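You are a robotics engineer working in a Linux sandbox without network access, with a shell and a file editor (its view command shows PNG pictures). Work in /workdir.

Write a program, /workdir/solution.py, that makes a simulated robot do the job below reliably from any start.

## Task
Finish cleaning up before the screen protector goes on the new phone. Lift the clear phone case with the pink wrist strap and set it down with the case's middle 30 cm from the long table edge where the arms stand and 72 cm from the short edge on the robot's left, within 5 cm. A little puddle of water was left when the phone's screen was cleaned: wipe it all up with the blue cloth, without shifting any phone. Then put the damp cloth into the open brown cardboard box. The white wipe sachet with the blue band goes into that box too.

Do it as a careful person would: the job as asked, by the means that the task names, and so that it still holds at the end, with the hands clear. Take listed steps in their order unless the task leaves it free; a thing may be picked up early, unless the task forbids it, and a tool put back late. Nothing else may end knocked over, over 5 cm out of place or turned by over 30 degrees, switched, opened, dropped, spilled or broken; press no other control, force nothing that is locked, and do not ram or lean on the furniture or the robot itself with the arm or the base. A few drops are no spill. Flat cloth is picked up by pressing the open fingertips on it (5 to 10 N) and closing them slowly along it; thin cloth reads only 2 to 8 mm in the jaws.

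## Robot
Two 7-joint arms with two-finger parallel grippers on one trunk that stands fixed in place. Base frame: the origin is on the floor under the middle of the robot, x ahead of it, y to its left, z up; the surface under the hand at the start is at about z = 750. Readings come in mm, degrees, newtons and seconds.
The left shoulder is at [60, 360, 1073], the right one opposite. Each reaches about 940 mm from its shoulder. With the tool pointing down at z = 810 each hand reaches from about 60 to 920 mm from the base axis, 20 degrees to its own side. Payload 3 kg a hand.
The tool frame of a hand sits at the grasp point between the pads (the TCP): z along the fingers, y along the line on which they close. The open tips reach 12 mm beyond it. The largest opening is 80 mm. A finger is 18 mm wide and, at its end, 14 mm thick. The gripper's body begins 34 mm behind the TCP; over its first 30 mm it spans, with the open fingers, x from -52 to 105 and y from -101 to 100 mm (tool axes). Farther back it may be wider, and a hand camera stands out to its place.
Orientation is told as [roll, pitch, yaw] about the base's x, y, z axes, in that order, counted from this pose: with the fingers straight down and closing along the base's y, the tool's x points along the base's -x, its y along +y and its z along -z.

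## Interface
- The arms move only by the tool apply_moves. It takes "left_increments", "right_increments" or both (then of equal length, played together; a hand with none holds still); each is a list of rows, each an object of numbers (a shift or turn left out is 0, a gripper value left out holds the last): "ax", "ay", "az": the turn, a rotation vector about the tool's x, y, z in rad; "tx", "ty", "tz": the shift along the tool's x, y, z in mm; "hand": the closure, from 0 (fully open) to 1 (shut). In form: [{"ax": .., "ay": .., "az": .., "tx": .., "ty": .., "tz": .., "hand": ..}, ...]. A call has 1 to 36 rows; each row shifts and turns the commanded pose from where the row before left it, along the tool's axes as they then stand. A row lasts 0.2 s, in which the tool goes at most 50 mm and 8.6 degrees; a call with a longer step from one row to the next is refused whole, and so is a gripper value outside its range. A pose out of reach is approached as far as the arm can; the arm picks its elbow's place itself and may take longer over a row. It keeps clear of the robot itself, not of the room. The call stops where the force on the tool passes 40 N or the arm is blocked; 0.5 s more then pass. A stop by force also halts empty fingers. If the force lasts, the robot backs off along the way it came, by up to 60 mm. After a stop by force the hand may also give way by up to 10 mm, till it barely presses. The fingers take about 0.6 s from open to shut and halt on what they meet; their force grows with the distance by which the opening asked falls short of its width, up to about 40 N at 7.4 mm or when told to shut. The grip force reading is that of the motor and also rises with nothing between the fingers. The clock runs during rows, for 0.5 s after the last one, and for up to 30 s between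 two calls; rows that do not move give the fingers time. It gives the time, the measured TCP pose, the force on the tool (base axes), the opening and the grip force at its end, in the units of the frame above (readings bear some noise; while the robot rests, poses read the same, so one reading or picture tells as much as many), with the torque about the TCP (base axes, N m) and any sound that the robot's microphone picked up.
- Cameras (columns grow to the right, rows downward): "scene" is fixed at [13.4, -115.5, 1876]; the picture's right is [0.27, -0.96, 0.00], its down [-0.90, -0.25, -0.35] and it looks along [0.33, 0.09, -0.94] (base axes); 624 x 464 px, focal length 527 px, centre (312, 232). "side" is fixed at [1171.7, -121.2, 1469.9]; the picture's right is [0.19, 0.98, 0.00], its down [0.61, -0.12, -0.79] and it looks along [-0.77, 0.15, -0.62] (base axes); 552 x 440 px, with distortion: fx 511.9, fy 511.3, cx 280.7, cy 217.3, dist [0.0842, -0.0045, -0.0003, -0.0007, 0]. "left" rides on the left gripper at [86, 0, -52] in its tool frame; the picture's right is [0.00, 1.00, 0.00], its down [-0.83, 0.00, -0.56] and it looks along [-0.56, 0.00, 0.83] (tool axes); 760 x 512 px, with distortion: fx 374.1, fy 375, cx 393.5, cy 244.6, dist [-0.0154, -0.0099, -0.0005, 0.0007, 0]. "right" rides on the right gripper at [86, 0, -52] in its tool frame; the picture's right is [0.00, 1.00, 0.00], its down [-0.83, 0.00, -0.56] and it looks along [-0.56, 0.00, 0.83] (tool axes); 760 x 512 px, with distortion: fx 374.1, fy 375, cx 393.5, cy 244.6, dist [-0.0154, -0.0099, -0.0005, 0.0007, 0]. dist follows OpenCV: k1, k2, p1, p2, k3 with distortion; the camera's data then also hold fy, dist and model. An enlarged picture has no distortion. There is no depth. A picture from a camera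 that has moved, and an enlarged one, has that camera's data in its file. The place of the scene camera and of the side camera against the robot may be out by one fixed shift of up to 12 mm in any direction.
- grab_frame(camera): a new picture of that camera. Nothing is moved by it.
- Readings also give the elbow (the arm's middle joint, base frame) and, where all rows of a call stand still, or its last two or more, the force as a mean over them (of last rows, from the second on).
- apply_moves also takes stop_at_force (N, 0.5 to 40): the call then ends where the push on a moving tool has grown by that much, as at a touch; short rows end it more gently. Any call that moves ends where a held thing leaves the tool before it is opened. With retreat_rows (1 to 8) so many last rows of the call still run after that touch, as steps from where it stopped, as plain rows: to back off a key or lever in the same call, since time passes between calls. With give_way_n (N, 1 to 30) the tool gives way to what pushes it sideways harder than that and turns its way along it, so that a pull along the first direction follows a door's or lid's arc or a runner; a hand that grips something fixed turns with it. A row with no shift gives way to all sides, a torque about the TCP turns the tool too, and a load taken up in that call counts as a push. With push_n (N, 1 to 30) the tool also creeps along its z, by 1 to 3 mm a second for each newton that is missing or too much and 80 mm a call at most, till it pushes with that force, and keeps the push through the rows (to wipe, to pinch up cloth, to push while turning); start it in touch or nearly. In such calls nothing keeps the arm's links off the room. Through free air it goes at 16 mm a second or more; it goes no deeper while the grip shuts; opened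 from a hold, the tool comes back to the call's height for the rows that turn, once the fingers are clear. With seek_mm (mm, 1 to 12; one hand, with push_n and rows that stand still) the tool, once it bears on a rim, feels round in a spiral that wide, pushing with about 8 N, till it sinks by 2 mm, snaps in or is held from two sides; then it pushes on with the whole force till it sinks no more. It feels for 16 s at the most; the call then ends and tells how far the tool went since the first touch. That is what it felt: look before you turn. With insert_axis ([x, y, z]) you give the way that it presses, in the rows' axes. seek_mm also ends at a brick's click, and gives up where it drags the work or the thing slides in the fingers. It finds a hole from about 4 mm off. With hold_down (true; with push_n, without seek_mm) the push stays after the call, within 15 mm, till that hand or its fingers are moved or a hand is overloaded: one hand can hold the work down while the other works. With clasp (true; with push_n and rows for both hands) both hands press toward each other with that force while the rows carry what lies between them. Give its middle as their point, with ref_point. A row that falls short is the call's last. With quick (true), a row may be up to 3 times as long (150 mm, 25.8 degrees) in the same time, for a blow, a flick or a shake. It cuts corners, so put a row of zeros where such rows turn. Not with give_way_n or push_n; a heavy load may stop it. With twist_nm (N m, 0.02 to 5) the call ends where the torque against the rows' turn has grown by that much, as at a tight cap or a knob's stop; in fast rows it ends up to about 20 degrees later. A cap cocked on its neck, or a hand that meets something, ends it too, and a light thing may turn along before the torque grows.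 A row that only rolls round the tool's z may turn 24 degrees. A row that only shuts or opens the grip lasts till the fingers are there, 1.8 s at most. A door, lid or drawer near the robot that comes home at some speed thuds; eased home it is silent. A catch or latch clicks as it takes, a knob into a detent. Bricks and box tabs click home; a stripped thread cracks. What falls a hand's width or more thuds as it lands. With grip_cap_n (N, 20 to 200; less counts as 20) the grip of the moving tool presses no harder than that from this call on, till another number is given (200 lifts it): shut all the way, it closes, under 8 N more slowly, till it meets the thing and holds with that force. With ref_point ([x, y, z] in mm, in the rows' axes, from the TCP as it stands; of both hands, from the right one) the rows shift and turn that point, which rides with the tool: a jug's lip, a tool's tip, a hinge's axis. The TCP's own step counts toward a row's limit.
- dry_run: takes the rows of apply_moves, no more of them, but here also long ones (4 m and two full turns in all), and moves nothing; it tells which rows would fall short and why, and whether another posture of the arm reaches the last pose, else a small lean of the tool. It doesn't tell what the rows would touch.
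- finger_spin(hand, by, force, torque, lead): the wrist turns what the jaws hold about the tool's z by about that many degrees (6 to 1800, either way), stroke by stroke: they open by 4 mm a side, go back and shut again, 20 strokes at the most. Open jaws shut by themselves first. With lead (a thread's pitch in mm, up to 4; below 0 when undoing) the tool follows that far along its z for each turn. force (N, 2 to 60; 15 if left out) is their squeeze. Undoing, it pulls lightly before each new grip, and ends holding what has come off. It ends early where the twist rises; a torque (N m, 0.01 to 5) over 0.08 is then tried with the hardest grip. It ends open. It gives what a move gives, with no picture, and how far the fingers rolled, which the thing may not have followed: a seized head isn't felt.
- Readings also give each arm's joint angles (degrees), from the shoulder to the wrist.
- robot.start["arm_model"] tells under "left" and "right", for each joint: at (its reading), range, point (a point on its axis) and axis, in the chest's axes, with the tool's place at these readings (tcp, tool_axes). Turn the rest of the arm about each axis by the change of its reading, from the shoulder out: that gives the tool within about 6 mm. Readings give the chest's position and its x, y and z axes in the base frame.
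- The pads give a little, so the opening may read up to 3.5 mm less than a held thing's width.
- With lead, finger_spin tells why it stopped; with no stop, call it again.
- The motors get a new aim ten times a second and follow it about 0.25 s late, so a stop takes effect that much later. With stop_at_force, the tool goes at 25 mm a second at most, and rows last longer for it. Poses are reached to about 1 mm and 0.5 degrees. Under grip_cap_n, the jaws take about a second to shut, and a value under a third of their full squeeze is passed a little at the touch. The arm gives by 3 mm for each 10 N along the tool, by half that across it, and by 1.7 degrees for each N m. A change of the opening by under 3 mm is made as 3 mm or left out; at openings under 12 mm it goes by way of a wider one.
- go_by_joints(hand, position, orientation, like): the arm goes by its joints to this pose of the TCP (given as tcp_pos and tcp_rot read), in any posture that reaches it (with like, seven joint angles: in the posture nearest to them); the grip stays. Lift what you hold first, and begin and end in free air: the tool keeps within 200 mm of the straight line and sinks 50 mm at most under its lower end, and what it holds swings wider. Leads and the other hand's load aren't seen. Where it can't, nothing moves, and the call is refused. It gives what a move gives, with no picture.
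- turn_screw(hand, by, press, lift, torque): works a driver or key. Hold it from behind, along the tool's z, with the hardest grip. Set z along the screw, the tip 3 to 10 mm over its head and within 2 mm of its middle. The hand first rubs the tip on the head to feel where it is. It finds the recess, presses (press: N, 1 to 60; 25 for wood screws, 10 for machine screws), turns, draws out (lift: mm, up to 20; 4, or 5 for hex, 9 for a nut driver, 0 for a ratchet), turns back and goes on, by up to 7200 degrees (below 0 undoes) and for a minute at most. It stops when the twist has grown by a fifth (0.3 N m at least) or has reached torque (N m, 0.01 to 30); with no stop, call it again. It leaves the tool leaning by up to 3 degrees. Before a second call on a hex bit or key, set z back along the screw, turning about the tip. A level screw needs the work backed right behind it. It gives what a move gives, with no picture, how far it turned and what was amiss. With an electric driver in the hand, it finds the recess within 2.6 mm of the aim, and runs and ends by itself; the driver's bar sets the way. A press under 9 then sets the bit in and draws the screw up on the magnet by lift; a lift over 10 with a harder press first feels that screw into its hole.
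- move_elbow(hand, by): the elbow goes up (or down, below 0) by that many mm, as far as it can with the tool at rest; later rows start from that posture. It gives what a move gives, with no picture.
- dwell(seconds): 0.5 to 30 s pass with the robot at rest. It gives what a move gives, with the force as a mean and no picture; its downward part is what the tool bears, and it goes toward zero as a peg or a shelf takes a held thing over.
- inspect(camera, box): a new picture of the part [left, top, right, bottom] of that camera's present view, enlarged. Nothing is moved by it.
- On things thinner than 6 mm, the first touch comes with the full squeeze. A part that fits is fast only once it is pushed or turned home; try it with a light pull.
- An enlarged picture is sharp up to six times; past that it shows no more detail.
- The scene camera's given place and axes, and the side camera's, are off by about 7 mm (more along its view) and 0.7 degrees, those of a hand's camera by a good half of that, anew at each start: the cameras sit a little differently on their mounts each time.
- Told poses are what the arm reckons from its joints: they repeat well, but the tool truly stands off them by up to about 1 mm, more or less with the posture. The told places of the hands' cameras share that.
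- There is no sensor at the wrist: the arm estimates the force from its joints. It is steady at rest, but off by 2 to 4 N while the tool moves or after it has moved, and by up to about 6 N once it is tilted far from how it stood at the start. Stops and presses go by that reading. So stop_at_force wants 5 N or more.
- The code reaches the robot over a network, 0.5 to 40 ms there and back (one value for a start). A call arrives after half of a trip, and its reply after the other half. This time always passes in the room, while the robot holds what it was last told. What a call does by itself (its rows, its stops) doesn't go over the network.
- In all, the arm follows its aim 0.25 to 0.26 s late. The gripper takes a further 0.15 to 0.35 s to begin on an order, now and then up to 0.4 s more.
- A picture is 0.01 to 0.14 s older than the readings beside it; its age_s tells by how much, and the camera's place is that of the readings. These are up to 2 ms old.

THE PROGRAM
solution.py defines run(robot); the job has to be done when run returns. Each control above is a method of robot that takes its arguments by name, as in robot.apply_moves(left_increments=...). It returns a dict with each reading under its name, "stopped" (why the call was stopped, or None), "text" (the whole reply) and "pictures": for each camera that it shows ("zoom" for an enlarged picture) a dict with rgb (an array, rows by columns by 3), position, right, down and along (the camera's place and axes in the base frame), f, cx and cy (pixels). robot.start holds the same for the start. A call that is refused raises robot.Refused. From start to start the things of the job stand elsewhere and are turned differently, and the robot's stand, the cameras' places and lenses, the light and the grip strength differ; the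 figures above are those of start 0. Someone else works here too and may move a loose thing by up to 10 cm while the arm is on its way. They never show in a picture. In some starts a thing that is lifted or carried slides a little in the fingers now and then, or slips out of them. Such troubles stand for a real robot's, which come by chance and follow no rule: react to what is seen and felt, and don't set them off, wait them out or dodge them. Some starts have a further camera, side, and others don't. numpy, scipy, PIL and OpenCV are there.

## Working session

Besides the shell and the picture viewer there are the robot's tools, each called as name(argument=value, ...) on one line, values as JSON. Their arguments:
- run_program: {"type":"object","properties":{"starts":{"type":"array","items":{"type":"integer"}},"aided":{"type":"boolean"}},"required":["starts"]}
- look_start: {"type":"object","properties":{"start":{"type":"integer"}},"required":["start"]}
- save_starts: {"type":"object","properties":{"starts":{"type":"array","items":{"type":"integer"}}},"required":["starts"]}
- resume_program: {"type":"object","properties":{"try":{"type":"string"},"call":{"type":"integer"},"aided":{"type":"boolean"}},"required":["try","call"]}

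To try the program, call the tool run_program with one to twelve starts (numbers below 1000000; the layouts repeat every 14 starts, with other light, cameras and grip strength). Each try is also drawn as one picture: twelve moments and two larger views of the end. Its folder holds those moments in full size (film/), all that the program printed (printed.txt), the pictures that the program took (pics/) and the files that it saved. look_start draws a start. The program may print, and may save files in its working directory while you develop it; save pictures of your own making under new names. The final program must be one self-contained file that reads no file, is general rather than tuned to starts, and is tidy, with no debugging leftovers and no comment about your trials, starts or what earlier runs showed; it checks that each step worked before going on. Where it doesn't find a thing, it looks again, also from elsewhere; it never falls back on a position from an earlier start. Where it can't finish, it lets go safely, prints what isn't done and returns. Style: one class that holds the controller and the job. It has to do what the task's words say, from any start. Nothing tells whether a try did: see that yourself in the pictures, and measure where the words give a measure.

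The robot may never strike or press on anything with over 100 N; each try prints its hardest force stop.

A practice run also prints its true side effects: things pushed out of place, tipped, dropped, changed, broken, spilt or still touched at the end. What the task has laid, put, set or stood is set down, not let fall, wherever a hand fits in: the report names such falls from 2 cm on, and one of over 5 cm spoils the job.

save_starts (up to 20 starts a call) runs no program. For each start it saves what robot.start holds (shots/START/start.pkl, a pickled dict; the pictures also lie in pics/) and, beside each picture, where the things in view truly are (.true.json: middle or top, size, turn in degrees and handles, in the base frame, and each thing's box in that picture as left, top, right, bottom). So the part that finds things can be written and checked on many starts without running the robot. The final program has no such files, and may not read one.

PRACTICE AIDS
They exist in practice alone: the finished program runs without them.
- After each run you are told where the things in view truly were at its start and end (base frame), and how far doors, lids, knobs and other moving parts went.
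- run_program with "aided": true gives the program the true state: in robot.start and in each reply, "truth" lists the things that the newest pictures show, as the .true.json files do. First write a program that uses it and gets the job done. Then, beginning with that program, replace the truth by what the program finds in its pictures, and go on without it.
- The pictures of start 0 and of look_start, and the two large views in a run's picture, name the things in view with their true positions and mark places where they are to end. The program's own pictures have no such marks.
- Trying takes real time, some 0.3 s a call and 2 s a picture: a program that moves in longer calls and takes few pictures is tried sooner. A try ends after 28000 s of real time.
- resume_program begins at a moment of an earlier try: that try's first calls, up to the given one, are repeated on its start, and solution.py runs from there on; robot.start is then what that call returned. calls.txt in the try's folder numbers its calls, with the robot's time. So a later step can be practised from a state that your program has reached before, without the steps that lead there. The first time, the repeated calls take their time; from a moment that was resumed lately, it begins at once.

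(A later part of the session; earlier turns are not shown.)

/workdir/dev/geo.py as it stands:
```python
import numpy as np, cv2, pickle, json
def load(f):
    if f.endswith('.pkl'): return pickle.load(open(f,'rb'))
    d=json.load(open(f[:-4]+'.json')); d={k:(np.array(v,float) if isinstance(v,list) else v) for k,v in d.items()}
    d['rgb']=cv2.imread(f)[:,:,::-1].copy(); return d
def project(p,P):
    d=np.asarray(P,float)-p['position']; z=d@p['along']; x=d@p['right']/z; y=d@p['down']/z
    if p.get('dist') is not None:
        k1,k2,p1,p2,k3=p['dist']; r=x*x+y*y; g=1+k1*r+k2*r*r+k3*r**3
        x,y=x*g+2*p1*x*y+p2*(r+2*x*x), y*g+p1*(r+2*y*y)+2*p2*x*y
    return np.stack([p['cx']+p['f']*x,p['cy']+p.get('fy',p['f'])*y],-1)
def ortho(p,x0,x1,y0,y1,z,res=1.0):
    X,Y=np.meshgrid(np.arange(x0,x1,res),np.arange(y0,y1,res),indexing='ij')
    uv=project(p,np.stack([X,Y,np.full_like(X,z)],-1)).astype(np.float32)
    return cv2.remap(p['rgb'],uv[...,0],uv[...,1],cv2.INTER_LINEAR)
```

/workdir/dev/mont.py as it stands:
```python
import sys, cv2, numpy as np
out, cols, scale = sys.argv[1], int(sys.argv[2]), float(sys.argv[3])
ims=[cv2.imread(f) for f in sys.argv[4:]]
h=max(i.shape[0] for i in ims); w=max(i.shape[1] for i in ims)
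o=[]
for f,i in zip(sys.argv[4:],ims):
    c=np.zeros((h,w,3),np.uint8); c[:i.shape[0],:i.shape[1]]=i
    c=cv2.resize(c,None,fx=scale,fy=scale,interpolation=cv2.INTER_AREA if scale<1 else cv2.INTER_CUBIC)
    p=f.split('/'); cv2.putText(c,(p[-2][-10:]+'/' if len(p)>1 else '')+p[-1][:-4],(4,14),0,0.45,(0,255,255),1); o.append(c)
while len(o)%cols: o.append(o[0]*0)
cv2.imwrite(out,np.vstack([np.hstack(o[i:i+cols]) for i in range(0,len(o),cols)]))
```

run_program(starts=[504,505,506,507,508,509,510,511,512,513,514,515], aided=false)

```text
start 504: the program ran to its end; ended at 284 s after 130 calls; force stops 0; side effects: none; picture: runs/046_start504/film.png
truly, at the start (base frame, mm): clear phone case middle [572.0, 334.0, 758.0], turned -133.0 degrees; clear middle patch top [500.0, -270.0, 750.0], turned -90.0 degrees; wet wipe sachet middle [282.0, -119.0, 751.0], turned -116.0 degrees; open cardboard box middle [573.0, -20.0, 815.0], turned -90.0 degrees; microfibre cloth middle [344.0, 318.0, 751.0], its own corners [[262.0, 389.0, 751.0], [274.0, 241.0, 751.0], [421.0, 249.0, 751.0], [409.0, 396.0, 751.0]], 100% lying open; strap collar middle [647.0, 258.0, 756.0], turned to -0.8 degrees (shut -95.0, open 95.0); screen protector middle [536.0, 354.0, 751.0], turned -170.0 degrees; backing film middle [540.0, 355.0, 751.0], turned -170.0 degrees; paper sleeve middle [534.0, 369.0, 752.0]; wrist strap middle [643.0, 203.0, 754.0]; blue phone middle [800.0, 325.0, 755.0], turned -9.0 degrees; silicone phone case middle [800.0, 325.0, 755.0], turned -9.0 degrees; new phone volume up key middle [448.0, 112.0, 756.0], slid to -0.0 (shut 0.0, open 1.0); new phone middle [400.0, 150.0, 755.0], turned -90.0 degrees; new phone volume down key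 middle [433.0, 112.0, 756.0], slid to -0.0 (shut 0.0, open 1.0)
truly, at the end (base frame, mm): clear phone case middle [495.0, -269.0, 756.0], turned 90.0 degrees; clear middle patch top [500.0, -270.0, 750.0], turned -90.0 degrees; wet wipe sachet middle [573.0, -19.0, 780.0], turned -92.0 degrees; open cardboard box middle [573.0, -20.0, 815.0], turned -90.0 degrees; microfibre cloth middle [560.0, -18.0, 765.0], its own corners [[536.0, 24.0, 757.0], [515.0, -8.0, 757.0], [539.0, -59.0, 763.0], [572.0, 37.0, 757.0]], 38% lying open; clear wrapper middle [433.0, -583.0, 752.0]; spare card holder middle [481.0, -691.0, 751.0], turned 97.0 degrees; square card middle [300.0, -608.0, 750.0], turned -80.0 degrees; star card middle [360.0, -513.0, 751.0], turned -90.0 degrees; circle card middle [400.0, -503.0, 750.0], turned -90.0 degrees; triangle card middle [420.0, -481.0, 751.0], turned -54.0 degrees; trapezium card middle [336.0, -491.0, 750.0], turned -85.0 degrees
truly, parts that move: strap collar turns from -95 (shut) to 95 (open) degrees: -0.8 at the start, -1.3 to 95 on the way, 0.1 at the end; new phone volume up key slides from 0 (shut) to 1 (open) mm: -0 at the start, -0 to -0 on the way, -0 at the end; new phone volume down key slides from 0 (shut) to 1 (open) mm: -0 at the start, -0 to -0 on the way, -0 at the end; new phone power key slides from 0 (shut) to 1 (open) mm: -0 at the start, -0 to -0 on the way, -0 at the end; strap ring turns from -55 (shut) to 105 (open) degrees: 0.1 at the start, -1 to 66.6 on the way, 39.9 at the end
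All done.

start 505: the program ran to its end; ended at 284 s after 131 calls; force stops 0; side effects: none; picture: runs/046_start505/film.png
truly, at the start (base frame, mm): clear phone case middle [572.0, 234.0, 758.0], turned -133.0 degrees; clear middle patch top [500.0, -370.0, 750.0], turned -90.0 degrees; wet wipe sachet middle [259.0, -184.0, 751.0], turned 93.0 degrees; open cardboard box middle [573.0, -120.0, 815.0], turned -90.0 degrees; microfibre cloth middle [344.0, 218.0, 751.0], its own corners [[262.0, 288.0, 751.0], [274.0, 141.0, 751.0], [421.0, 149.0, 751.0], [409.0, 296.0, 751.0]], 100% lying open; screen protector middle [536.0, 254.0, 751.0], turned -170.0 degrees; backing film middle [540.0, 255.0, 751.0], turned -170.0 degrees; paper sleeve middle [534.0, 269.0, 752.0]; strap ring middle [640.0, 175.0, 756.0], turned to 0.1 degrees (shut -55.0, open 105.0); strap collar middle [647.0, 158.0, 756.0], turned to -0.8 degrees (shut -95.0, open 95.0); wrist strap middle [643.0, 103.0, 754.0]; new phone middle [400.0, 50.0, 755.0], turned -90.0 degrees; new phone volume up key middle [448.0, 12.0, 756.0], slid to -0.0 (shut 0.0, open 1.0); new phone volume down key middle [433.0, 12.0, 756.0], slid to -0.0 (shut 0.0, open 1.0); felt squeegee middle [759.0, -285.0, 753.0], turned -78.0 degrees
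truly, at the end (base frame, mm): clear phone case middle [497.0, -370.0, 756.0], turned -110.0 degrees; clear middle patch top [500.0, -370.0, 750.0], turned -90.0 degrees; wet wipe sachet middle [570.0, -119.0, 774.0], turned 91.0 degrees; open cardboard box middle [573.0, -120.0, 815.0], turned -90.0 degrees; microfibre cloth middle [562.0, -120.0, 765.0], its own corners [[527.0, -54.0, 757.0], [525.0, -179.0, 757.0], [573.0, -146.0, 756.0], [573.0, -62.0, 757.0]], 35% lying open; circle card middle [400.0, -603.0, 750.0], turned -90.0 degrees; clear wrapper middle [433.0, -683.0, 752.0]; triangle card middle [419.0, -581.0, 751.0], turned -54.0 degrees; star card middle [359.0, -613.0, 751.0], turned -90.0 degrees; card holder middle [461.0, -557.0, 752.0], turned -92.0 degrees; trapezium card middle [336.0, -591.0, 750.0], turned -86.0 degrees; square card middle [300.0, -708.0, 750.0], turned -80.0 degrees
truly, parts that move: strap ring turns from -55 (shut) to 105 (open) degrees: 0.1 at the start, -2.2 to 75.8 on the way, 38.4 at the end; strap collar turns from -95 (shut) to 95 (open) degrees: -0.8 at the start, -5.4 to 94.7 on the way, 0.1 at the end; new phone volume up key slides from 0 (shut) to 1 (open) mm: -0 at the start, -0 to -0 on the way, -0 at the end; new phone volume down key slides from 0 (shut) to 1 (open) mm: -0 at the start, -0 to -0 on the way, -0 at the end; new phone power key slides from 0 (shut) to 1 (open) mm: -0 at the start, -0 to -0 on the way, -0 at the end
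All done.

start 506: the program ran to its end; ended at 318 s after 144 calls; force stops 0; side effects: none; picture: runs/046_start506/film.png
truly, at the start (base frame, mm): clear phone case middle [572.0, 234.0, 758.0], turned -133.0 degrees; clear middle patch top [500.0, -370.0, 750.0], turned -90.0 degrees; wet wipe sachet middle [335.0, -318.0, 751.0], turned -86.0 degrees; open cardboard box middle [536.0, -150.0, 815.0], turned -175.0 degrees; microfibre cloth middle [344.0, 218.0, 751.0], its own corners [[262.0, 288.0, 751.0], [274.0, 141.0, 751.0], [421.0, 149.0, 751.0], [409.0, 296.0, 751.0]], 100% lying open; strap collar middle [647.0, 158.0, 756.0], turned to -0.8 degrees (shut -95.0, open 95.0); wrist strap middle [643.0, 103.0, 754.0]; screen protector middle [536.0, 254.0, 751.0], turned -170.0 degrees; backing film middle [540.0, 255.0, 751.0], turned -170.0 degrees; paper sleeve middle [534.0, 269.0, 752.0]
truly, at the end (base frame, mm): clear phone case middle [500.0, -371.0, 756.0], turned -100.0 degrees; clear middle patch top [500.0, -370.0, 750.0], turned -90.0 degrees; wet wipe sachet middle [513.0, -174.0, 768.0], turned -84.0 degrees; open cardboard box middle [536.0, -150.0, 815.0], turned -175.0 degrees; microfibre cloth middle [546.0, -146.0, 764.0], its own corners [[626.0, -116.0, 757.0], [480.0, -105.0, 757.0], [498.0, -169.0, 757.0], [581.0, -189.0, 756.0]], 47% lying open; circle card middle [400.0, -603.0, 750.0], turned -90.0 degrees; clear wrapper middle [433.0, -683.0, 752.0]; triangle card middle [419.0, -581.0, 751.0], turned -54.0 degrees; star card middle [359.0, -613.0, 751.0], turned -90.0 degrees; card holder middle [461.0, -557.0, 752.0], turned -92.0 degrees; trapezium card middle [336.0, -591.0, 750.0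], turned -86.0 degrees; square card middle [300.0, -708.0, 750.0], turned -80.0 degrees
truly, parts that move: strap collar turns from -95 (shut) to 95 (open) degrees: -0.8 at the start, -3.4 to 94.7 on the way, -0 at the end; strap ring turns from -55 (shut) to 105 (open) degrees: 0.1 at the start, -23.7 to 21.8 on the way, 21.7 at the end; new phone volume up key slides from 0 (shut) to 1 (open) mm: -0 at the start, -0 to -0 on the way, -0 at the end; new phone volume down key slides from 0 (shut) to 1 (open) mm: -0 at the start, -0 to -0 on the way, -0 at the end; new phone power key slides from 0 (shut) to 1 (open) mm: -0 at the start, -0 to -0 on the way, -0 at the end
Trouble: the sachet slipped out of the fingers
All done.

start 507: the program ran to its end; ended at 289 s after 130 calls; force stops 0; side effects: none; picture: runs/046_start507/film.png
truly, at the start (base frame, mm): clear phone case middle [622.0, 284.0, 758.0], turned -133.0 degrees; clear middle patch top [550.0, -320.0, 750.0], turned -90.0 degrees; wet wipe sachet middle [316.0, -48.0, 751.0], turned -140.0 degrees; open cardboard box middle [601.0, -104.0, 815.0], turned 7.0 degrees; microfibre cloth middle [394.0, 268.0, 751.0], its own corners [[312.0, 338.0, 751.0], [324.0, 191.0, 751.0], [471.0, 199.0, 751.0], [459.0, 346.0, 751.0]], 100% lying open; new phone middle [450.0, 100.0, 755.0], turned -90.0 degrees; screen protector middle [586.0, 304.0, 751.0], turned -170.0 degrees; backing film middle [590.0, 305.0, 751.0], turned -170.0 degrees; paper sleeve middle [584.0, 319.0, 752.0]; new phone volume down key middle [483.0, 62.0, 756.0], slid to -0.0 (shut 0.0, open 1.0); strap collar middle [697.0, 208.0, 756.0], turned to -0.8 degrees (shut -95.0, open 95.0); wrist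 strap middle [693.0, 153.0, 754.0]
truly, at the end (base frame, mm): clear phone case middle [532.0, -319.0, 756.0], turned 110.0 degrees; clear middle patch top [550.0, -320.0, 750.0], turned -90.0 degrees; wet wipe sachet middle [604.0, -105.0, 774.0], turned -118.0 degrees; open cardboard box middle [601.0, -104.0, 815.0], turned 7.0 degrees; microfibre cloth middle [597.0, -90.0, 763.0], its own corners [[655.0, -61.0, 757.0], [581.0, -44.0, 757.0], [552.0, -87.0, 760.0], [667.0, -104.0, 756.0]], 44% lying open; clear wrapper middle [483.0, -633.0, 752.0]; star card middle [409.0, -563.0, 751.0], turned -90.0 degrees; square card middle [350.0, -658.0, 750.0], turned -80.0 degrees; circle card middle [450.0, -553.0, 750.0], turned -90.0 degrees; trapezium card middle [386.0, -541.0, 750.0], turned -86.0 degrees; triangle card middle [469.0, -531.0, 751.0], turned -54.0 degrees; card holder middle [511.0, -507.0, 752.0], turned -92.0 degrees; spare card holder middle [531.0, -741.0, 751.0], turned 96.0 degrees
truly, parts that move: new phone volume down key slides from 0 (shut) to 1 (open) mm: -0 at the start, -0 to -0 on the way, -0 at the end; strap collar turns from -95 (shut) to 95 (open) degrees: -0.8 at the start, -5.5 to 95 on the way, 0.1 at the end; strap ring turns from -55 (shut) to 105 (open) degrees: 0.1 at the start, 0.1 to 77.9 on the way, 39.5 at the end; new phone volume up key slides from 0 (shut) to 1 (open) mm: -0 at the start, -0 to -0 on the way, -0 at the end; new phone power key slides from 0 (shut) to 1 (open) mm: -0 at the start, -0 to -0 on the way, -0 at the end
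All done.

start 508: the program ran to its end; ended at 289 s after 132 calls; force stops 0; side effects: none; picture: runs/046_start508/film.png
truly, at the start (base frame, mm): clear phone case middle [572.0, 284.0, 758.0], turned -133.0 degrees; clear middle patch top [500.0, -320.0, 750.0], turned -90.0 degrees; wet wipe sachet middle [322.0, -94.0, 751.0], turned 175.0 degrees; open cardboard box middle [567.0, -104.0, 815.0], turned -7.0 degrees; microfibre cloth middle [344.0, 268.0, 751.0], its own corners [[262.0, 338.0, 751.0], [274.0, 191.0, 751.0], [421.0, 199.0, 751.0], [409.0, 346.0, 751.0]], 100% lying open; strap collar middle [647.0, 208.0, 756.0], turned to -0.8 degrees (shut -95.0, open 95.0); screen protector middle [536.0, 304.0, 751.0], turned -170.0 degrees; backing film middle [540.0, 305.0, 751.0], turned -170.0 degrees; wrist strap middle [643.0, 153.0, 754.0]; paper sleeve middle [534.0, 319.0, 752.0]; new phone volume up key middle [448.0, 62.0, 756.0], slid to -0.0 (shut 0.0, open 1.0); new phone middle [400.0, 100.0, 755.0], turned -90.0 degrees; new phone volume down key middle [433.0, 62.0, 756.0], slid to -0.0 (shut 0.0, open 1.0)
truly, at the end (base frame, mm): clear phone case middle [483.0, -305.0, 756.0], turned 70.0 degrees; clear middle patch top [500.0, -320.0, 750.0], turned -90.0 degrees; wet wipe sachet middle [580.0, -88.0, 772.0], turned -179.0 degrees; open cardboard box middle [567.0, -104.0, 815.0], turned -7.0 degrees; microfibre cloth middle [563.0, -104.0, 764.0], its own corners [[643.0, -93.0, 757.0], [552.0, -55.0, 757.0], [515.0, -86.0, 762.0], [624.0, -124.0, 760.0]], 38% lying open; clear wrapper middle [433.0, -633.0, 752.0]; circle card middle [400.0, -553.0, 750.0], turned -90.0 degrees; star card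 middle [359.0, -563.0, 751.0], turned -90.0 degrees; triangle card middle [419.0, -531.0, 751.0], turned -54.0 degrees; square card middle [300.0, -658.0, 750.0], turned -80.0 degrees; trapezium card middle [336.0, -541.0, 750.0], turned -86.0 degrees; spare card holder middle [481.0, -741.0, 751.0], turned 96.0 degrees; card holder middle [461.0, -507.0, 752.0], turned -92.0 degrees
truly, parts that move: strap collar turns from -95 (shut) to 95 (open) degrees: -0.8 at the start, -2.3 to 95 on the way, 0.1 at the end; new phone volume up key slides from 0 (shut) to 1 (open) mm: -0 at the start, -0 to -0 on the way, -0 at the end; new phone volume down key slides from 0 (shut) to 1 (open) mm: -0 at the start, -0 to -0 on the way, -0 at the end; strap ring turns from -55 (shut) to 105 (open) degrees: 0.1 at the start, -2.6 to 72.1 on the way, 39.9 at the end; new phone power key slides from 0 (shut) to 1 (open) mm: -0 at the start, -0 to -0 on the way, -0 at the end
All done.

start 509: the program ran to its end; ended at 286 s after 132 calls; force stops 0; side effects: none; picture: runs/046_start509/film.png
truly, at the start (base frame, mm): clear phone case middle [622.0, 334.0, 758.0], turned -133.0 degrees; clear middle patch top [550.0, -270.0, 750.0], turned -90.0 degrees; wet wipe sachet middle [362.0, -218.0, 751.0], turned 89.0 degrees; open cardboard box middle [661.0, 21.0, 815.0], turned -93.0 degrees; microfibre cloth middle [394.0, 318.0, 751.0], its own corners [[312.0, 388.0, 751.0], [324.0, 241.0, 751.0], [471.0, 249.0, 751.0], [459.0, 396.0, 751.0]], 100% lying open; felt squeegee middle [809.0, -185.0, 753.0], turned -78.0 degrees; screen protector middle [586.0, 354.0, 751.0], turned -170.0 degrees; backing film middle [590.0, 355.0, 751.0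], turned -170.0 degrees; paper sleeve middle [584.0, 369.0, 752.0]; strap ring middle [690.0, 275.0, 756.0], turned to 0.1 degrees (shut -55.0, open 105.0); strap collar middle [697.0, 258.0, 756.0], turned to -0.8 degrees (shut -95.0, open 95.0); new phone middle [450.0, 150.0, 755.0], turned -90.0 degrees
truly, at the end (base frame, mm): clear phone case middle [550.0, -272.0, 756.0], turned 30.0 degrees; clear middle patch top [550.0, -270.0, 750.0], turned -90.0 degrees; wet wipe sachet middle [666.0, 15.0, 777.0], turned 128.0 degrees; open cardboard box middle [661.0, 21.0, 815.0], turned -93.0 degrees; microfibre cloth middle [657.0, 15.0, 764.0], its own corners [[637.0, 68.0, 757.0], [640.0, -41.0, 756.0], [671.0, -56.0, 757.0], [679.0, 77.0, 757.0]], 37% lying open; square card middle [350.0, -608.0, 750.0], turned -80.0 degrees; clear wrapper middle [483.0, -583.0, 752.0]; star card middle [409.0, -513.0, 751.0], turned -90.0 degrees; spare card holder middle [531.0, -691.0, 751.0], turned 96.0 degrees; circle card middle [450.0, -503.0, 750.0], turned -90.0 degrees; trapezium card middle [386.0, -491.0, 750.0], turned -86.0 degrees
truly, parts that move: strap ring turns from -55 (shut) to 105 (open) degrees: 0.1 at the start, -16.5 to 29.6 on the way, 29.6 at the end; strap collar turns from -95 (shut) to 95 (open) degrees: -0.8 at the start, -3.2 to 94.3 on the way, 0.1 at the end; new phone volume up key slides from 0 (shut) to 1 (open) mm: -0 at the start, -0 to -0 on the way, -0 at the end; new phone volume down key slides from 0 (shut) to 1 (open) mm: -0 at the start, -0 to -0 on the way, -0 at the end; new phone power key slides from 0 (shut) to 1 (open) mm: -0 at the start, -0 to -0 on the way, -0 at the end
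All done.

start 510: the program ran to its end; ended at 291 s after 135 calls; force stops 0; side effects: none; picture: runs/046_start510/film.png
truly, at the start (base frame, mm): clear phone case middle [572.0, 334.0, 758.0], turned -133.0 degrees; clear middle patch top [500.0, -270.0, 750.0], turned -90.0 degrees; wet wipe sachet middle [348.0, -186.0, 751.0], turned -109.0 degrees; open cardboard box middle [561.0, -24.0, 815.0], turned -12.0 degrees; microfibre cloth middle [344.0, 318.0, 751.0], its own corners [[262.0, 389.0, 751.0], [274.0, 241.0, 751.0], [421.0, 249.0, 751.0], [409.0, 396.0, 751.0]], 100% lying open; paper sleeve middle [534.0, 369.0, 752.0]; screen protector middle [536.0, 354.0, 751.0], turned -170.0 degrees; backing film middle [540.0, 355.0, 751.0], turned -170.0 degrees; strap collar middle [647.0, 258.0, 756.0], turned to -0.8 degrees (shut -95.0, open 95.0); wrist strap middle [643.0, 203.0, 754.0]; new phone middle [400.0, 150.0, 755.0], turned -90.0 degrees
truly, at the end (base frame, mm): clear phone case middle [490.0, -281.0, 756.0], turned -70.0 degrees; clear middle patch top [500.0, -270.0, 750.0], turned -90.0 degrees; wet wipe sachet middle [566.0, -20.0, 775.0], turned -66.0 degrees; open cardboard box middle [561.0, -24.0, 815.0], turned -12.0 degrees; microfibre cloth middle [556.0, -25.0, 765.0], its own corners [[618.0, -29.0, 757.0], [499.0, -2.0, 756.0], [486.0, -26.0, 757.0], [618.0, -60.0, 756.0]], 36% lying open; clear wrapper middle [433.0, -583.0, 752.0]; spare card holder middle [481.0, -691.0, 751.0], turned 97.0 degrees; square card middle [300.0, -608.0, 750.0], turned -80.0 degrees; star card middle [360.0, -513.0, 751.0], turned -90.0 degrees; circle card middle [400.0, -503.0, 750.0], turned -90.0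 degrees; triangle card middle [420.0, -481.0, 751.0], turned -54.0 degrees; trapezium card middle [336.0, -491.0, 750.0], turned -85.0 degrees
truly, parts that move: strap collar turns from -95 (shut) to 95 (open) degrees: -0.8 at the start, -2.5 to 95 on the way, 0.1 at the end; new phone volume down key slides from 0 (shut) to 1 (open) mm: -0 at the start, -0 to -0 on the way, -0 at the end; new phone power key slides from 0 (shut) to 1 (open) mm: -0 at the start, -0 to -0 on the way, -0 at the end; strap ring turns from -55 (shut) to 105 (open) degrees: 0.1 at the start, 0.1 to 37.2 on the way, 37.2 at the end; new phone volume up key slides from 0 (shut) to 1 (open) mm: -0 at the start, -0 to -0 on the way, -0 at the end
All done.

start 511: the program ran to its end; ended at 294 s after 130 calls; force stops 0; side effects: none; picture: runs/046_start511/film.png
truly, at the start (base frame, mm): clear phone case middle [622.0, 334.0, 758.0], turned -133.0 degrees; clear middle patch top [550.0, -270.0, 750.0], turned -90.0 degrees; wet wipe sachet middle [389.0, -260.0, 751.0], turned 4.0 degrees; open cardboard box middle [624.0, -62.0, 815.0], turned 1.0 degrees; microfibre cloth middle [394.0, 318.0, 751.0], its own corners [[312.0, 388.0, 751.0], [324.0, 241.0, 751.0], [471.0, 249.0, 751.0], [459.0, 396.0, 751.0]], 100% lying open; new phone middle [450.0, 150.0, 755.0], turned -90.0 degrees
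truly, at the end (base frame, mm): clear phone case middle [556.0, -268.0, 756.0], turned 130.0 degrees; clear middle patch top [550.0, -270.0, 750.0], turned -90.0 degrees; wet wipe sachet middle [629.0, -58.0, 774.0], turned 55.0 degrees; open cardboard box middle [624.0, -62.0, 815.0], turned 1.0 degrees; microfibre cloth middle [639.0, -63.0, 765.0], its own corners [[695.0, -41.0, 756.0], [636.0, -7.0, 757.0], [589.0, -48.0, 757.0], [698.0, -92.0, 760.0]], 40% lying open; square card middle [350.0, -608.0, 750.0], turned -80.0 degrees; clear wrapper middle [483.0, -583.0, 752.0]; star card middle [409.0, -513.0, 751.0], turned -90.0 degrees; circle card middle [450.0, -503.0, 750.0], turned -90.0 degrees; spare card holder middle [531.0, -691.0, 751.0], turned 96.0 degrees; trapezium card middle [386.0, -491.0, 750.0], turned -86.0 degrees; triangle card middle [469.0, -481.0, 751.0], turned -54.0 degrees
truly, parts that move: strap collar turns from -95 (shut) to 95 (open) degrees: -0.8 at the start, -3.9 to 95 on the way, 0.1 at the end; strap ring turns from -55 (shut) to 105 (open) degrees: 0.1 at the start, 0.1 to 76.7 on the way, 41 at the end; new phone volume up key slides from 0 (shut) to 1 (open) mm: -0 at the start, -0 to -0 on the way, -0 at the end; new phone volume down key slides from 0 (shut) to 1 (open) mm: -0 at the start, -0 to -0 on the way, -0 at the end; new phone power key slides from 0 (shut) to 1 (open) mm: -0 at the start, -0 to -0 on the way, -0 at the end
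All done.

start 512: the program ran to its end; ended at 285 s after 132 calls; force stops 0; side effects: none; picture: runs/046_start512/film.png
truly, at the start (base frame, mm): clear phone case middle [572.0, 234.0, 758.0], turned -133.0 degrees; clear middle patch top [500.0, -370.0, 750.0], turned -90.0 degrees; wet wipe sachet middle [291.0, -172.0, 751.0], turned 104.0 degrees; open cardboard box middle [542.0, -120.0, 815.0], turned -178.0 degrees; microfibre cloth middle [344.0, 218.0, 751.0], its own corners [[262.0, 288.0, 751.0], [274.0, 141.0, 751.0], [421.0, 149.0, 751.0], [409.0, 296.0, 751.0]], 100% lying open; paper sleeve middle [534.0, 269.0, 752.0]; screen protector middle [536.0, 254.0, 751.0], turned -170.0 degrees; backing film middle [540.0, 255.0, 751.0], turned -170.0 degrees; strap collar middle [647.0, 158.0, 756.0], turned to -0.8 degrees (shut -95.0, open 95.0); wrist strap middle [643.0, 103.0, 754.0]; blue phone middle [800.0, 225.0, 755.0], turned -9.0 degrees; silicone phone case middle [800.0, 225.0, 755.0], turned -9.0 degrees
truly, at the end (base frame, mm): clear phone case middle [498.0, -376.0, 756.0], turned -140.0 degrees; clear middle patch top [500.0, -370.0, 750.0], turned -90.0 degrees; wet wipe sachet middle [539.0, -110.0, 779.0], turned 110.0 degrees; open cardboard box middle [542.0, -120.0, 815.0], turned -178.0 degrees; microfibre cloth middle [535.0, -120.0, 767.0], its own corners [[605.0, -112.0, 757.0], [489.0, -92.0, 757.0], [472.0, -119.0, 757.0], [598.0, -134.0, 757.0]], 31% lying open; circle card middle [400.0, -603.0, 750.0], turned -90.0 degrees; clear wrapper middle [433.0, -683.0, 752.0]; star card middle [359.0, -613.0, 751.0], turned -90.0 degrees; triangle card middle [419.0, -581.0, 751.0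], turned -54.0 degrees; card holder middle [461.0, -557.0, 752.0], turned -92.0 degrees; trapezium card middle [336.0, -591.0, 750.0], turned -86.0 degrees; square card middle [300.0, -708.0, 750.0], turned -80.0 degrees
truly, parts that move: strap collar turns from -95 (shut) to 95 (open) degrees: -0.8 at the start, -0.8 to 95 on the way, 0.1 at the end; strap ring turns from -55 (shut) to 105 (open) degrees: 0.1 at the start, -0.2 to 76.7 on the way, 39.7 at the end; new phone volume up key slides from 0 (shut) to 1 (open) mm: -0 at the start, -0 to -0 on the way, -0 at the end; new phone volume down key slides from 0 (shut) to 1 (open) mm: -0 at the start, -0 to -0 on the way, -0 at the end; new phone power key slides from 0 (shut) to 1 (open) mm: -0 at the start, -0 to -0 on the way, -0 at the end
All done.

start 513: the program ran to its end; ended at 1311 s after 570 calls; force stops 0; side effects: protector was pushed out of place; protector backing was pushed out of place; sleeve was pushed out of place; picture: runs/046_start513/film.png
truly, at the start (base frame, mm): clear phone case middle [572.0, 234.0, 758.0], turned -133.0 degrees; clear middle patch top [500.0, -370.0, 750.0], turned -90.0 degrees; wet wipe sachet middle [431.0, -66.0, 751.0], turned -8.0 degrees; open cardboard box middle [573.0, -120.0, 815.0], turned -90.0 degrees; microfibre cloth middle [344.0, 218.0, 751.0], its own corners [[262.0, 289.0, 751.0], [274.0, 141.0, 751.0], [421.0, 149.0, 751.0], [409.0, 296.0, 751.0]], 100% lying open; paper sleeve middle [534.0, 269.0, 752.0]; screen protector middle [536.0, 254.0, 751.0], turned -170.0 degrees; strap collar middle [647.0, 158.0, 756.0], turned to -0.8 degrees (shut -95.0, open 95.0); backing film middle [540.0, 255.0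, 751.0], turned -170.0 degrees; wrist strap middle [643.0, 103.0, 754.0]; blue phone middle [800.0, 225.0, 755.0], turned -9.0 degrees; silicone phone case middle [800.0, 225.0, 755.0], turned -9.0 degrees; felt squeegee middle [760.0, -285.0, 753.0], turned -78.0 degrees
truly, at the end (base frame, mm): clear phone case middle [501.0, -365.0, 756.0], turned -90.0 degrees; clear middle patch top [500.0, -370.0, 750.0], turned -90.0 degrees; wet wipe sachet middle [570.0, -126.0, 757.0], turned 0.0 degrees; open cardboard box middle [573.0, -120.0, 815.0], turned -90.0 degrees; microfibre cloth middle [611.0, -12.0, 874.0], its own corners [[568.0, -37.0, 877.0], [590.0, -29.0, 867.0], [640.0, -62.0, 858.0], [603.0, 11.0, 842.0]], 24% lying open; circle card middle [400.0, -603.0, 750.0], turned -90.0 degrees; clear wrapper middle [433.0, -683.0, 752.0]; star card middle [360.0, -613.0, 751.0], turned -90.0 degrees; triangle card middle [420.0, -581.0, 751.0], turned -54.0 degrees; card holder middle [462.0, -557.0, 752.0], turned -92.0 degrees; trapezium card middle [336.0, -591.0, 750.0], turned -85.0 degrees; square card middle [300.0, -708.0, 750.0], turned -80.0 degrees
truly, parts that move: strap collar turns from -95 (shut) to 95 (open) degrees: -0.8 at the start, -5.6 to 95 on the way, 0.1 at the end; strap ring turns from -55 (shut) to 105 (open) degrees: 0.1 at the start, -4.3 to 84.6 on the way, 34.9 at the end; new phone volume up key slides from 0 (shut) to 1 (open) mm: -0 at the start, -0 to -0 on the way, -0 at the end; new phone volume down key slides from 0 (shut) to 1 (open) mm: -0 at the start, -0 to -0 on the way, -0 at the end; new phone power key slides from 0 (shut) to 1 (open) mm: -0 at the start, -0 to -0 on the way, -0 at the end
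Trouble: the phone's screen does not show
Trouble: the phone's screen does not show
Trouble: the phone's screen does not show
Trouble: the phone's screen does not show
Trouble: the phone's screen does not show
Trouble: the phone's screen does not show
Trouble: the phone's screen does not show
Trouble: the phone's screen does not show
Trouble: the cloth does not show inside the box
Trouble: the cloth has been moved
Trouble: no hand can take the cloth where it lies
Trouble: no hand can take the cloth where it lies
Not done: wiping the phone, putting the cloth into the box

start 514: the program ran to its end; ended at 266 s after 122 calls; force stops 0; side effects: none; picture: runs/046_start514/film.png
truly, at the start (base frame, mm): clear phone case middle [622.0, 284.0, 758.0], turned -133.0 degrees; clear middle patch top [550.0, -320.0, 750.0], turned -90.0 degrees; wet wipe sachet middle [277.0, 91.0, 751.0], turned 80.0 degrees; open cardboard box middle [513.0, -101.0, 815.0], turned 175.0 degrees; microfibre cloth middle [394.0, 268.0, 751.0], its own corners [[312.0, 338.0, 751.0], [324.0, 191.0, 751.0], [471.0, 199.0, 751.0], [459.0, 346.0, 751.0]], 100% lying open; screen protector middle [586.0, 304.0, 751.0], turned -170.0 degrees; backing film middle [590.0, 305.0, 751.0], turned -170.0 degrees; paper sleeve middle [584.0, 319.0, 752.0]; new phone middle [450.0, 100.0, 755.0], turned -90.0 degrees; felt squeegee middle [809.0, -235.0, 753.0], turned -78.0 degrees; strap collar middle [697.0, 208.0, 756.0], turned to -0.8 degrees (shut -95.0, open 95.0); wrist strap middle [693.0, 153.0, 754.0]; fitting tray middle [835.0, -70.0, 756.0], turned -2.0 degrees
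truly, at the end (base frame, mm): clear phone case middle [531.0, -314.0, 756.0], turned 120.0 degrees; clear middle patch top [550.0, -320.0, 750.0], turned -90.0 degrees; wet wipe sachet middle [515.0, -97.0, 773.0], turned 23.0 degrees; open cardboard box middle [513.0, -101.0, 815.0], turned 175.0 degrees; microfibre cloth middle [514.0, -104.0, 764.0], its own corners [[438.0, -104.0, 756.0], [575.0, -109.0, 759.0], [589.0, -82.0, 757.0], [462.0, -82.0, 756.0]], 39% lying open; clear wrapper middle [483.0, -633.0, 752.0]; star card middle [409.0, -563.0, 751.0], turned -90.0 degrees; square card middle [350.0, -658.0, 750.0], turned -80.0 degrees; circle card middle [450.0, -553.0, 750.0], turned -90.0 degrees; trapezium card middle [386.0, -541.0, 750.0], turned -86.0 degrees; triangle card middle [469.0, -531.0, 751.0], turned -54.0 degrees; card holder middle [511.0, -507.0, 752.0], turned -92.0 degrees; spare card holder middle [531.0, -741.0, 751.0], turned 96.0 degrees
truly, parts that move: strap collar turns from -95 (shut) to 95 (open) degrees: -0.8 at the start, -6 to 94.9 on the way, 0.1 at the end; strap ring turns from -55 (shut) to 105 (open) degrees: 0.1 at the start, 0.1 to 77.2 on the way, 38.3 at the end; new phone volume down key slides from 0 (shut) to 1 (open) mm: -0 at the start, -0 to -0 on the way, -0 at the end; new phone volume up key slides from 0 (shut) to 1 (open) mm: -0 at the start, -0 to -0 on the way, -0 at the end; new phone power key slides from 0 (shut) to 1 (open) mm: -0 at the start, -0 to -0 on the way, -0 at the end
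All done.

start 515: the program ran to its end; ended at 356 s after 156 calls; force stops 0; side effects: none; picture: runs/046_start515/film.png
truly, at the start (base frame, mm): clear phone case middle [622.0, 234.0, 758.0], turned -133.0 degrees; clear middle patch top [550.0, -370.0, 750.0], turned -90.0 degrees; wet wipe sachet middle [465.0, -164.0, 751.0], turned 124.0 degrees; open cardboard box middle [623.0, -120.0, 815.0], turned -90.0 degrees; microfibre cloth middle [394.0, 218.0, 751.0], its own corners [[312.0, 288.0, 751.0], [324.0, 141.0, 751.0], [471.0, 149.0, 751.0], [459.0, 296.0, 751.0]], 100% lying open; paper sleeve middle [584.0, 269.0, 752.0]; screen protector middle [586.0, 254.0, 751.0], turned -170.0 degrees; backing film middle [590.0, 255.0, 751.0], turned -170.0 degrees; strap collar middle [697.0, 158.0, 756.0], turned to -0.8 degrees (shut -95.0, open 95.0); wrist strap middle [693.0, 103.0, 754.0]; blue phone middle [850.0, 225.0, 755.0], turned -9.0 degrees; silicone phone case middle [850.0, 225.0, 755.0], turned -9.0 degrees
truly, at the end (base frame, mm): clear phone case middle [549.0, -370.0, 756.0], turned -100.0 degrees; clear middle patch top [550.0, -370.0, 750.0], turned -90.0 degrees; wet wipe sachet middle [624.0, -117.0, 775.0], turned 91.0 degrees; open cardboard box middle [623.0, -120.0, 815.0], turned -90.0 degrees; microfibre cloth middle [620.0, -122.0, 762.0], its own corners [[549.0, -93.0, 757.0], [622.0, -187.0, 757.0], [671.0, -155.0, 757.0], [619.0, -54.0, 758.0]], 42% lying open; star card middle [409.0, -613.0, 751.0], turned -90.0 degrees; trapezium card middle [386.0, -591.0, 750.0], turned -86.0 degrees; circle card middle [450.0, -603.0, 750.0], turned -90.0 degrees; triangle card middle [469.0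, -581.0, 751.0], turned -54.0 degrees; clear wrapper middle [483.0, -683.0, 752.0]; square card middle [350.0, -708.0, 750.0], turned -80.0 degrees; card holder middle [511.0, -557.0, 752.0], turned -92.0 degrees
truly, parts that move: strap collar turns from -95 (shut) to 95 (open) degrees: -0.8 at the start, -1.2 to 95 on the way, 0.1 at the end; strap ring turns from -55 (shut) to 105 (open) degrees: 0.1 at the start, 0.1 to 76.4 on the way, 37.6 at the end; new phone power key slides from 0 (shut) to 1 (open) mm: -0 at the start, -0 to -0 on the way, -0 at the end; new phone volume down key slides from 0 (shut) to 1 (open) mm: -0 at the start, -0 to -0 on the way, -0 at the end; new phone volume up key slides from 0 (shut) to 1 (open) mm: -0 at the start, -0 to -0 on the way, -0 at the end
All done.
```

View /workdir/runs/046_start513/film.png

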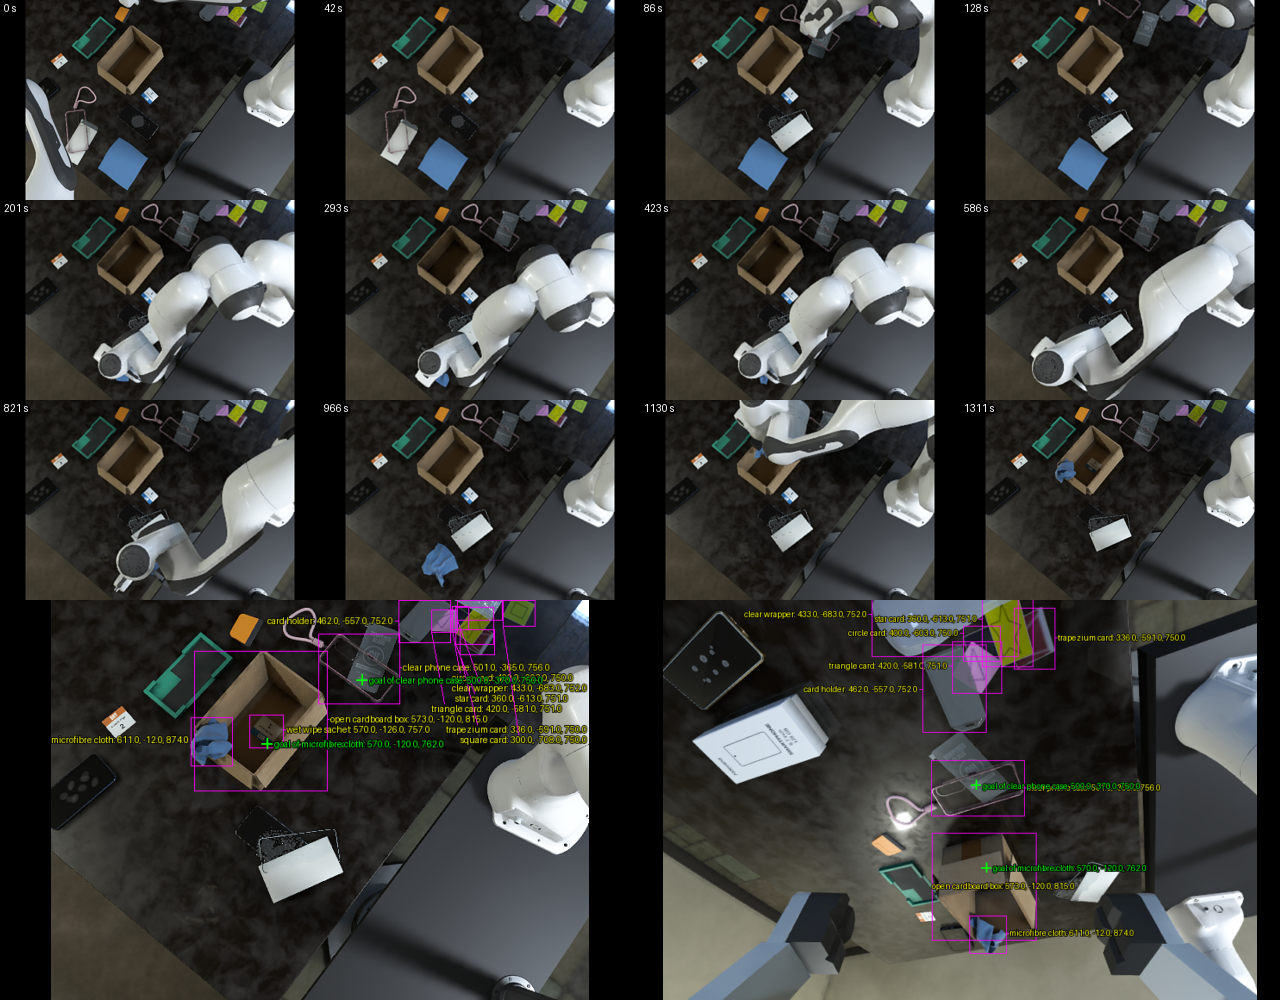

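```bash
cd /workdir && ls runs/046_start513/pics | grep png | head -60 | tr '\n' ' '; ls runs/046_start513/pics | grep -c png; sed -n 1,110p runs/046_start513/calls.txt | cut -c1-110; cat dev/off.py
```

```text
000_left.png 000_right.png 000_scene.png 000_side.png 003_left.png 006_left.png 010_right.png 012_right.png 015_right.png 019_left.png 022_left.png 030_right.png 055_right.png 057_right.png 062_right.png 084_right.png 089_left.png 090_zoom.png 092_left.png 099_right.png 114_right.png 118_right.png 120_right.png 123_right.png 126_right.png 137_right.png 141_left.png 148_right.png 167_right.png 171_right.png 173_right.png 175_right.png 179_right.png 189_right.png 193_left.png 200_right.png 218_right.png 222_right.png 224_right.png 226_right.png 229_right.png 239_right.png 244_left.png 250_right.png 271_right.png 275_right.png 277_right.png 279_right.png 282_right.png 292_right.png 296_left.png 303_right.png 324_right.png 327_right.png 329_right.png 331_right.png 335_right.png 344_right.png 349_left.png 355_right.png 108
1 2.8 s apply_moves
2 4.5 s apply_moves
3 4.5 s grab_frame
4 6.1 s apply_moves
5 6.1 s grab_frame
6 9.1 s apply_moves
7 11.8 s apply_moves
8 11.9 s grab_frame
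9 13.4 s apply_moves
10 13.5 s grab_frame
11 17.1 s apply_moves
12 17.1 s grab_frame
13 26.5 s apply_moves
14 30.2 s apply_moves
15 30.2 s grab_frame
16 35.2 s apply_moves
17 35.2 s grab_frame
18 38.6 s apply_moves
19 41.8 s apply_moves
20 41.8 s dry_run
21 47.3 s apply_moves
22 49.4 s apply_moves
23 49.4 s grab_frame
24 52.3 s apply_moves
25 58.7 s apply_moves
26 59.4 s apply_moves
27 61.5 s apply_moves
28 62.9 s apply_moves
29 64.8 s apply_moves
30 72.5 s apply_moves
31 77.2 s apply_moves
32 80.5 s apply_moves
33 82.6 s apply_moves
34 86.3 s apply_moves
35 87.1 s apply_moves
36 88.6 s apply_moves
37 89.8 s dwell
38 91.2 s apply_moves
39 93.1 s apply_moves
40 98.5 s apply_moves
41 98.5 s grab_frame
42 103.1 s apply_moves
43 103.1 s grab_frame
44 105.9 s dry_run
45 108.9 s apply_moves
46 110.4 s apply_moves
47 110.4 s grab_frame
48 113.1 s apply_moves
49 119.9 s apply_moves
50 120.6 s apply_moves
51 122.5 s apply_moves
52 123.9 s apply_moves
53 125.8 s apply_moves
54 127.5 s apply_moves
55 130.9 s apply_moves
56 133.2 s apply_moves
57 136.2 s apply_moves
58 137.0 s apply_moves
59 138.7 s apply_moves
60 139.9 s dwell
61 141.5 s apply_moves
62 143.4 s apply_moves
63 148.8 s apply_moves
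64 148.8 s grab_frame
65 150.6 s apply_moves
66 153.3 s apply_moves
67 157.0 s apply_moves
68 157.1 s grab_frame
69 158.0 s inspect
70 161.3 s apply_moves
71 161.3 s grab_frame
72 162.9 s apply_moves
73 165.8 s apply_moves
74 165.8 s dry_run
75 170.7 s apply_moves
76 172.0 s apply_moves
77 172.0 s grab_frame
78 173.6 s apply_moves
79 179.1 s apply_moves
80 180.0 s apply_moves
81 180.9 s apply_moves
82 181.9 s apply_moves
83 182.8 s apply_moves
84 183.8 s apply_moves
85 200.6 s apply_moves
86 202.7 s apply_moves
87 204.4 s apply_moves
88 207.6 s apply_moves
89 208.9 s apply_moves
90 208.9 s grab_frame
91 215.3 s apply_moves
92 217.9 s apply_moves
93 217.9 s grab_frame
94 223.6 s apply_moves
95 223.7 s grab_frame
96 231.8 s apply_moves
97 231.8 s grab_frame
98 237.1 s apply_moves
99 238.2 s apply_moves
100 238.2 s grab_frame
101 243.8 s apply_moves
102 246.9 s apply_moves
103 249.9 s apply_moves
104 255.6 s apply_moves
105 257.1 s apply_moves
106 258.4 s dwell
107 259.7 s apply_moves
108 261.6 s apply_moves
109 261.7 s grab_frame
110 264.7 s apply_moves
import sys, glob, json, pickle, time, numpy as np, cv2
sys.path.insert(0,'/workdir/dev')
from geo import load
from scipy.spatial.transform import Rotation as Rot
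def cls():
    ns={}; exec(''.join(open(f).read() for f in sorted(glob.glob('/workdir/src/[a-z]_*.py'))),ns); return ns['DeskCleanup']
class Fake: start={'left_joint angles':[0]*7,'right_joint angles':[0]*7}; Refused=ValueError
def make(): return cls()(Fake())
def fm(c,p,opening=80.,ref=None,h='h'):
    "finger mask from the camera's own pose"
    q=ref or p
    A=np.stack([q['right'],q['down'],q['along']],1); B=np.array([[0,1,0],[-.83,0,-.56],[-.56,0,.83]]).T
    U,_,V=np.linalg.svd(A@B.T); R=U@V; pos=q['position']-R@np.array([86,0,-52.])
    e=Rot.from_matrix(R@np.diag([-1.,1,-1])).as_euler('xyz',degrees=True)
    c.grips={}; c.state={h+'_tcp_pos':pos,h+'_tcp_rot':list(e),h+'_opening':opening}
    return c.prepare(p,h)
def data(s): 
    d=glob.glob(f'/workdir/runs/01[56]_start{s}')[0]; return d,json.load(open(d+'/truth.json'))
def pic(c,path,opening=80.):
    d=json.load(open(path[:-4]+'.json')); p={k:(np.array(v,float) if isinstance(v,list) and k!='model' else v) for k,v in d.items()}
    p['rgb']=cv2.imread(path)[...,::-1].copy(); hand='left' if 'left' in path else 'right'; h=path.split('/pics')[0]+hand
    if h not in c.colour_gains:
        fs=sorted(glob.glob(path.split('/pics')[0]+'/pics/*_%s.png'%hand))
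        if len(fs)>1 and fs[1]!=path: pic(c,fs[1])
    return fm(c,p,opening,h=h)
```

```bash
cd /workdir && ls runs/046_start513/film runs/046_start513; python3 dev/mont.py view/m1.png 2 1.0 runs/046_start513/pics/{019_left,022_left,030_right,055_right}.png; python3 - <<'E'
import json
for f in ('030_right','022_left'):
    print(json.load(open('/workdir/runs/046_start513/pics/%s.json'%f)))
E
grep -h "plan_case\|take(.*case" runs/04[025]_start*/trace.txt | awk '{$1="";print}' | sort | uniq -c | sort -rn | head -70
```

```text
runs/046_start513:
calls.txt
film
film.png
pics
printed.txt
solution.py

runs/046_start513/film:
00_0s.png
01_42s.png
02_86s.png
03_128s.png
04_201s.png
05_293s.png
06_423s.png
07_586s.png
08_821s.png
09_966s.png
10_1130s.png
11_1311s.png
{'position': [639.7, 117.5, 886.5], 'right': [-0.684, -0.7295, -0.0008], 'down': [-0.6038, 0.5656, 0.5617], 'along': [-0.4093, 0.3847, -0.8273], 'f': 374.1, 'cx': 393.5, 'cy': 244.6, 'fy': 375.0, 'dist': [-0.0154, -0.0099, -0.0005, 0.0007, 0], 'model': 'radial', 'age_s': 0.032}
{'position': [575.1, 240.0, 1041.8], 'right': [1.0, -0.0011, 0.0022], 'down': [-0.0011, -1.0, 0.0058], 'along': [0.0022, -0.0058, -1.0], 'f': 374.1, 'cx': 393.5, 'cy': 244.6, 'fy': 375.0, 'dist': [-0.0154, -0.0099, -0.0005, 0.0007, 0], 'model': 'radial', 'age_s': 0.052}
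     12  take(right,case) -> None open 1.1
      6  take(left,case) -> None open 1.3
      5  take(left,case) -> None open 1.1
      4  take(right,case) -> None open 1.4
      4  take(right,case) -> None open 1.2
      4  take(left,case) -> None open 1.4
      4  take(left,case) -> None open 1.2
      3  take(right,case) -> None open 1.3
      3  take(left,case) -> None open 1.0
      3  plan_case (right,[45.0, -39.5],0,[500.0, -370.0, -20.0])
      2  take(right,case) -> None open 1.0
      2  plan_case (right,[45.0, -39.5],180,[507.9, -376.6, -20.0])
      1  take(left,case) -> None open 0.8
      1  plan_case (right,[45.0, 39.5],0,[552.1, -376.8, -30.0])
      1  plan_case (right,[45.0, -39.5],180,[545.1, -369.8, -10.0])
      1  plan_case (right,[45.0, -39.5],0,[552.1, -367.9, -10.0])
      1  plan_case (right,[45.0, -39.5],0,[548.3, -324.8, 20.0])
      1  plan_case (right,[45.0, -39.5],0,[506.5, -376.3, -20.0])
      1  plan_case (right,[45.0, -39.5],0,[502.0, -376.0, -20.0])
      1  plan_case (right,[45.0, -39.5],0,[501.6, -367.7, -10.0])
      1  plan_case (right,[45.0, -39.5],0,[501.0, -370.0, -40.0])
      1  plan_case (right,[45.0, -39.5],0,[501.0, -368.0, 10.0])
      1  plan_case (right,[45.0, -39.5],0,[499.0, -373.0, 0.0])
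      1  plan_case (right,[45.0, -39.5],0,[498.1, -375.4, -20.0])
      1  plan_case (right,[45.0, -39.5],0,[497.1, -380.4, -60.0])
      1  plan_case (right,[45.0, -39.5],0,[496.1, -375.4, -20.0])
      1  plan_case (right,[45.0, -39.5],0,[495.1, -375.4, -20.0])
      1  plan_case (right,[45.0, -39.5],0,[493.7, -375.0, 0.0])
      1  plan_case (right,[25.0, 39.5],180,[555.4, -371.1, -160.0])
      1  plan_case (right,[25.0, 39.5],180,[545.1, -369.8, -150.0])
      1  plan_case (right,[25.0, 39.5],0,[552.1, -373.9, 150.0])
      1  plan_case (right,[25.0, 39.5],0,[551.0, -376.0, -180.0])
      1  plan_case (right,[25.0, 39.5],0,[548.6, -369.9, -180.0])
      1  plan_case (left,[45.0, 39.5],0,[500.6, -269.4, -180.0])
      1  plan_case (left,[45.0, 39.5],0,[495.8, -272.7, -180.0])
      1  plan_case (left,[45.0, 39.5],0,[482.7, -317.7, 150.0])
      1  plan_case (left,[45.0, -39.5],0,[556.0, -279.0, -150.0])
      1  plan_case (left,[45.0, -39.5],0,[548.8, -268.9, -140.0])
      1  plan_case (left,[45.0, -39.5],0,[546.5, -274.8, -150.0])
      1  plan_case (left,[45.0, -39.5],0,[543.0, -313.0, -160.0])
      1  plan_case (left,[45.0, -39.5],0,[539.3, -313.8, -160.0])
      1  plan_case (left,[45.0, -39.5],0,[537.5, -327.7, -180.0])
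      1  plan_case (left,[45.0, -39.5],0,[533.7, -329.8, -180.0])
      1  plan_case (left,[45.0, -39.5],0,[533.0, -316.7, -160.0])
      1  plan_case (left,[45.0, -39.5],0,[529.7, -311.9, -150.0])
      1  plan_case (left,[45.0, -39.5],0,[524.4, -314.8, -150.0])
      1  plan_case (left,[45.0, -39.5],0,[524.4, -310.8, -150.0])
      1  plan_case (left,[45.0, -39.5],0,[506.0, -336.0, -180.0])
      1  plan_case (left,[25.0, 39.5],0,[552.0, -271.0, 120.0])
      1  plan_case (left,[25.0, 39.5],0,[544.8, -272.9, 120.0])
      1  plan_case (left,[25.0, 39.5],0,[432.3, -347.8, 120.0])
      1  plan_case (left,[25.0, 39.5],0,[397.8, -388.5, 30.0])
      1  plan_case (left,[0.0, 39.5],0,[500.4, -288.0, 30.0])
      1  plan_case (left,[0.0, 39.5],0,[494.6, -282.4, 20.0])
      1  plan_case (left,[0.0, 39.5],0,[375.1, -301.9, -10.0])
      1  plan_case (left,[0.0, 39.5],0,[365.5, -328.2, 0.0])
```

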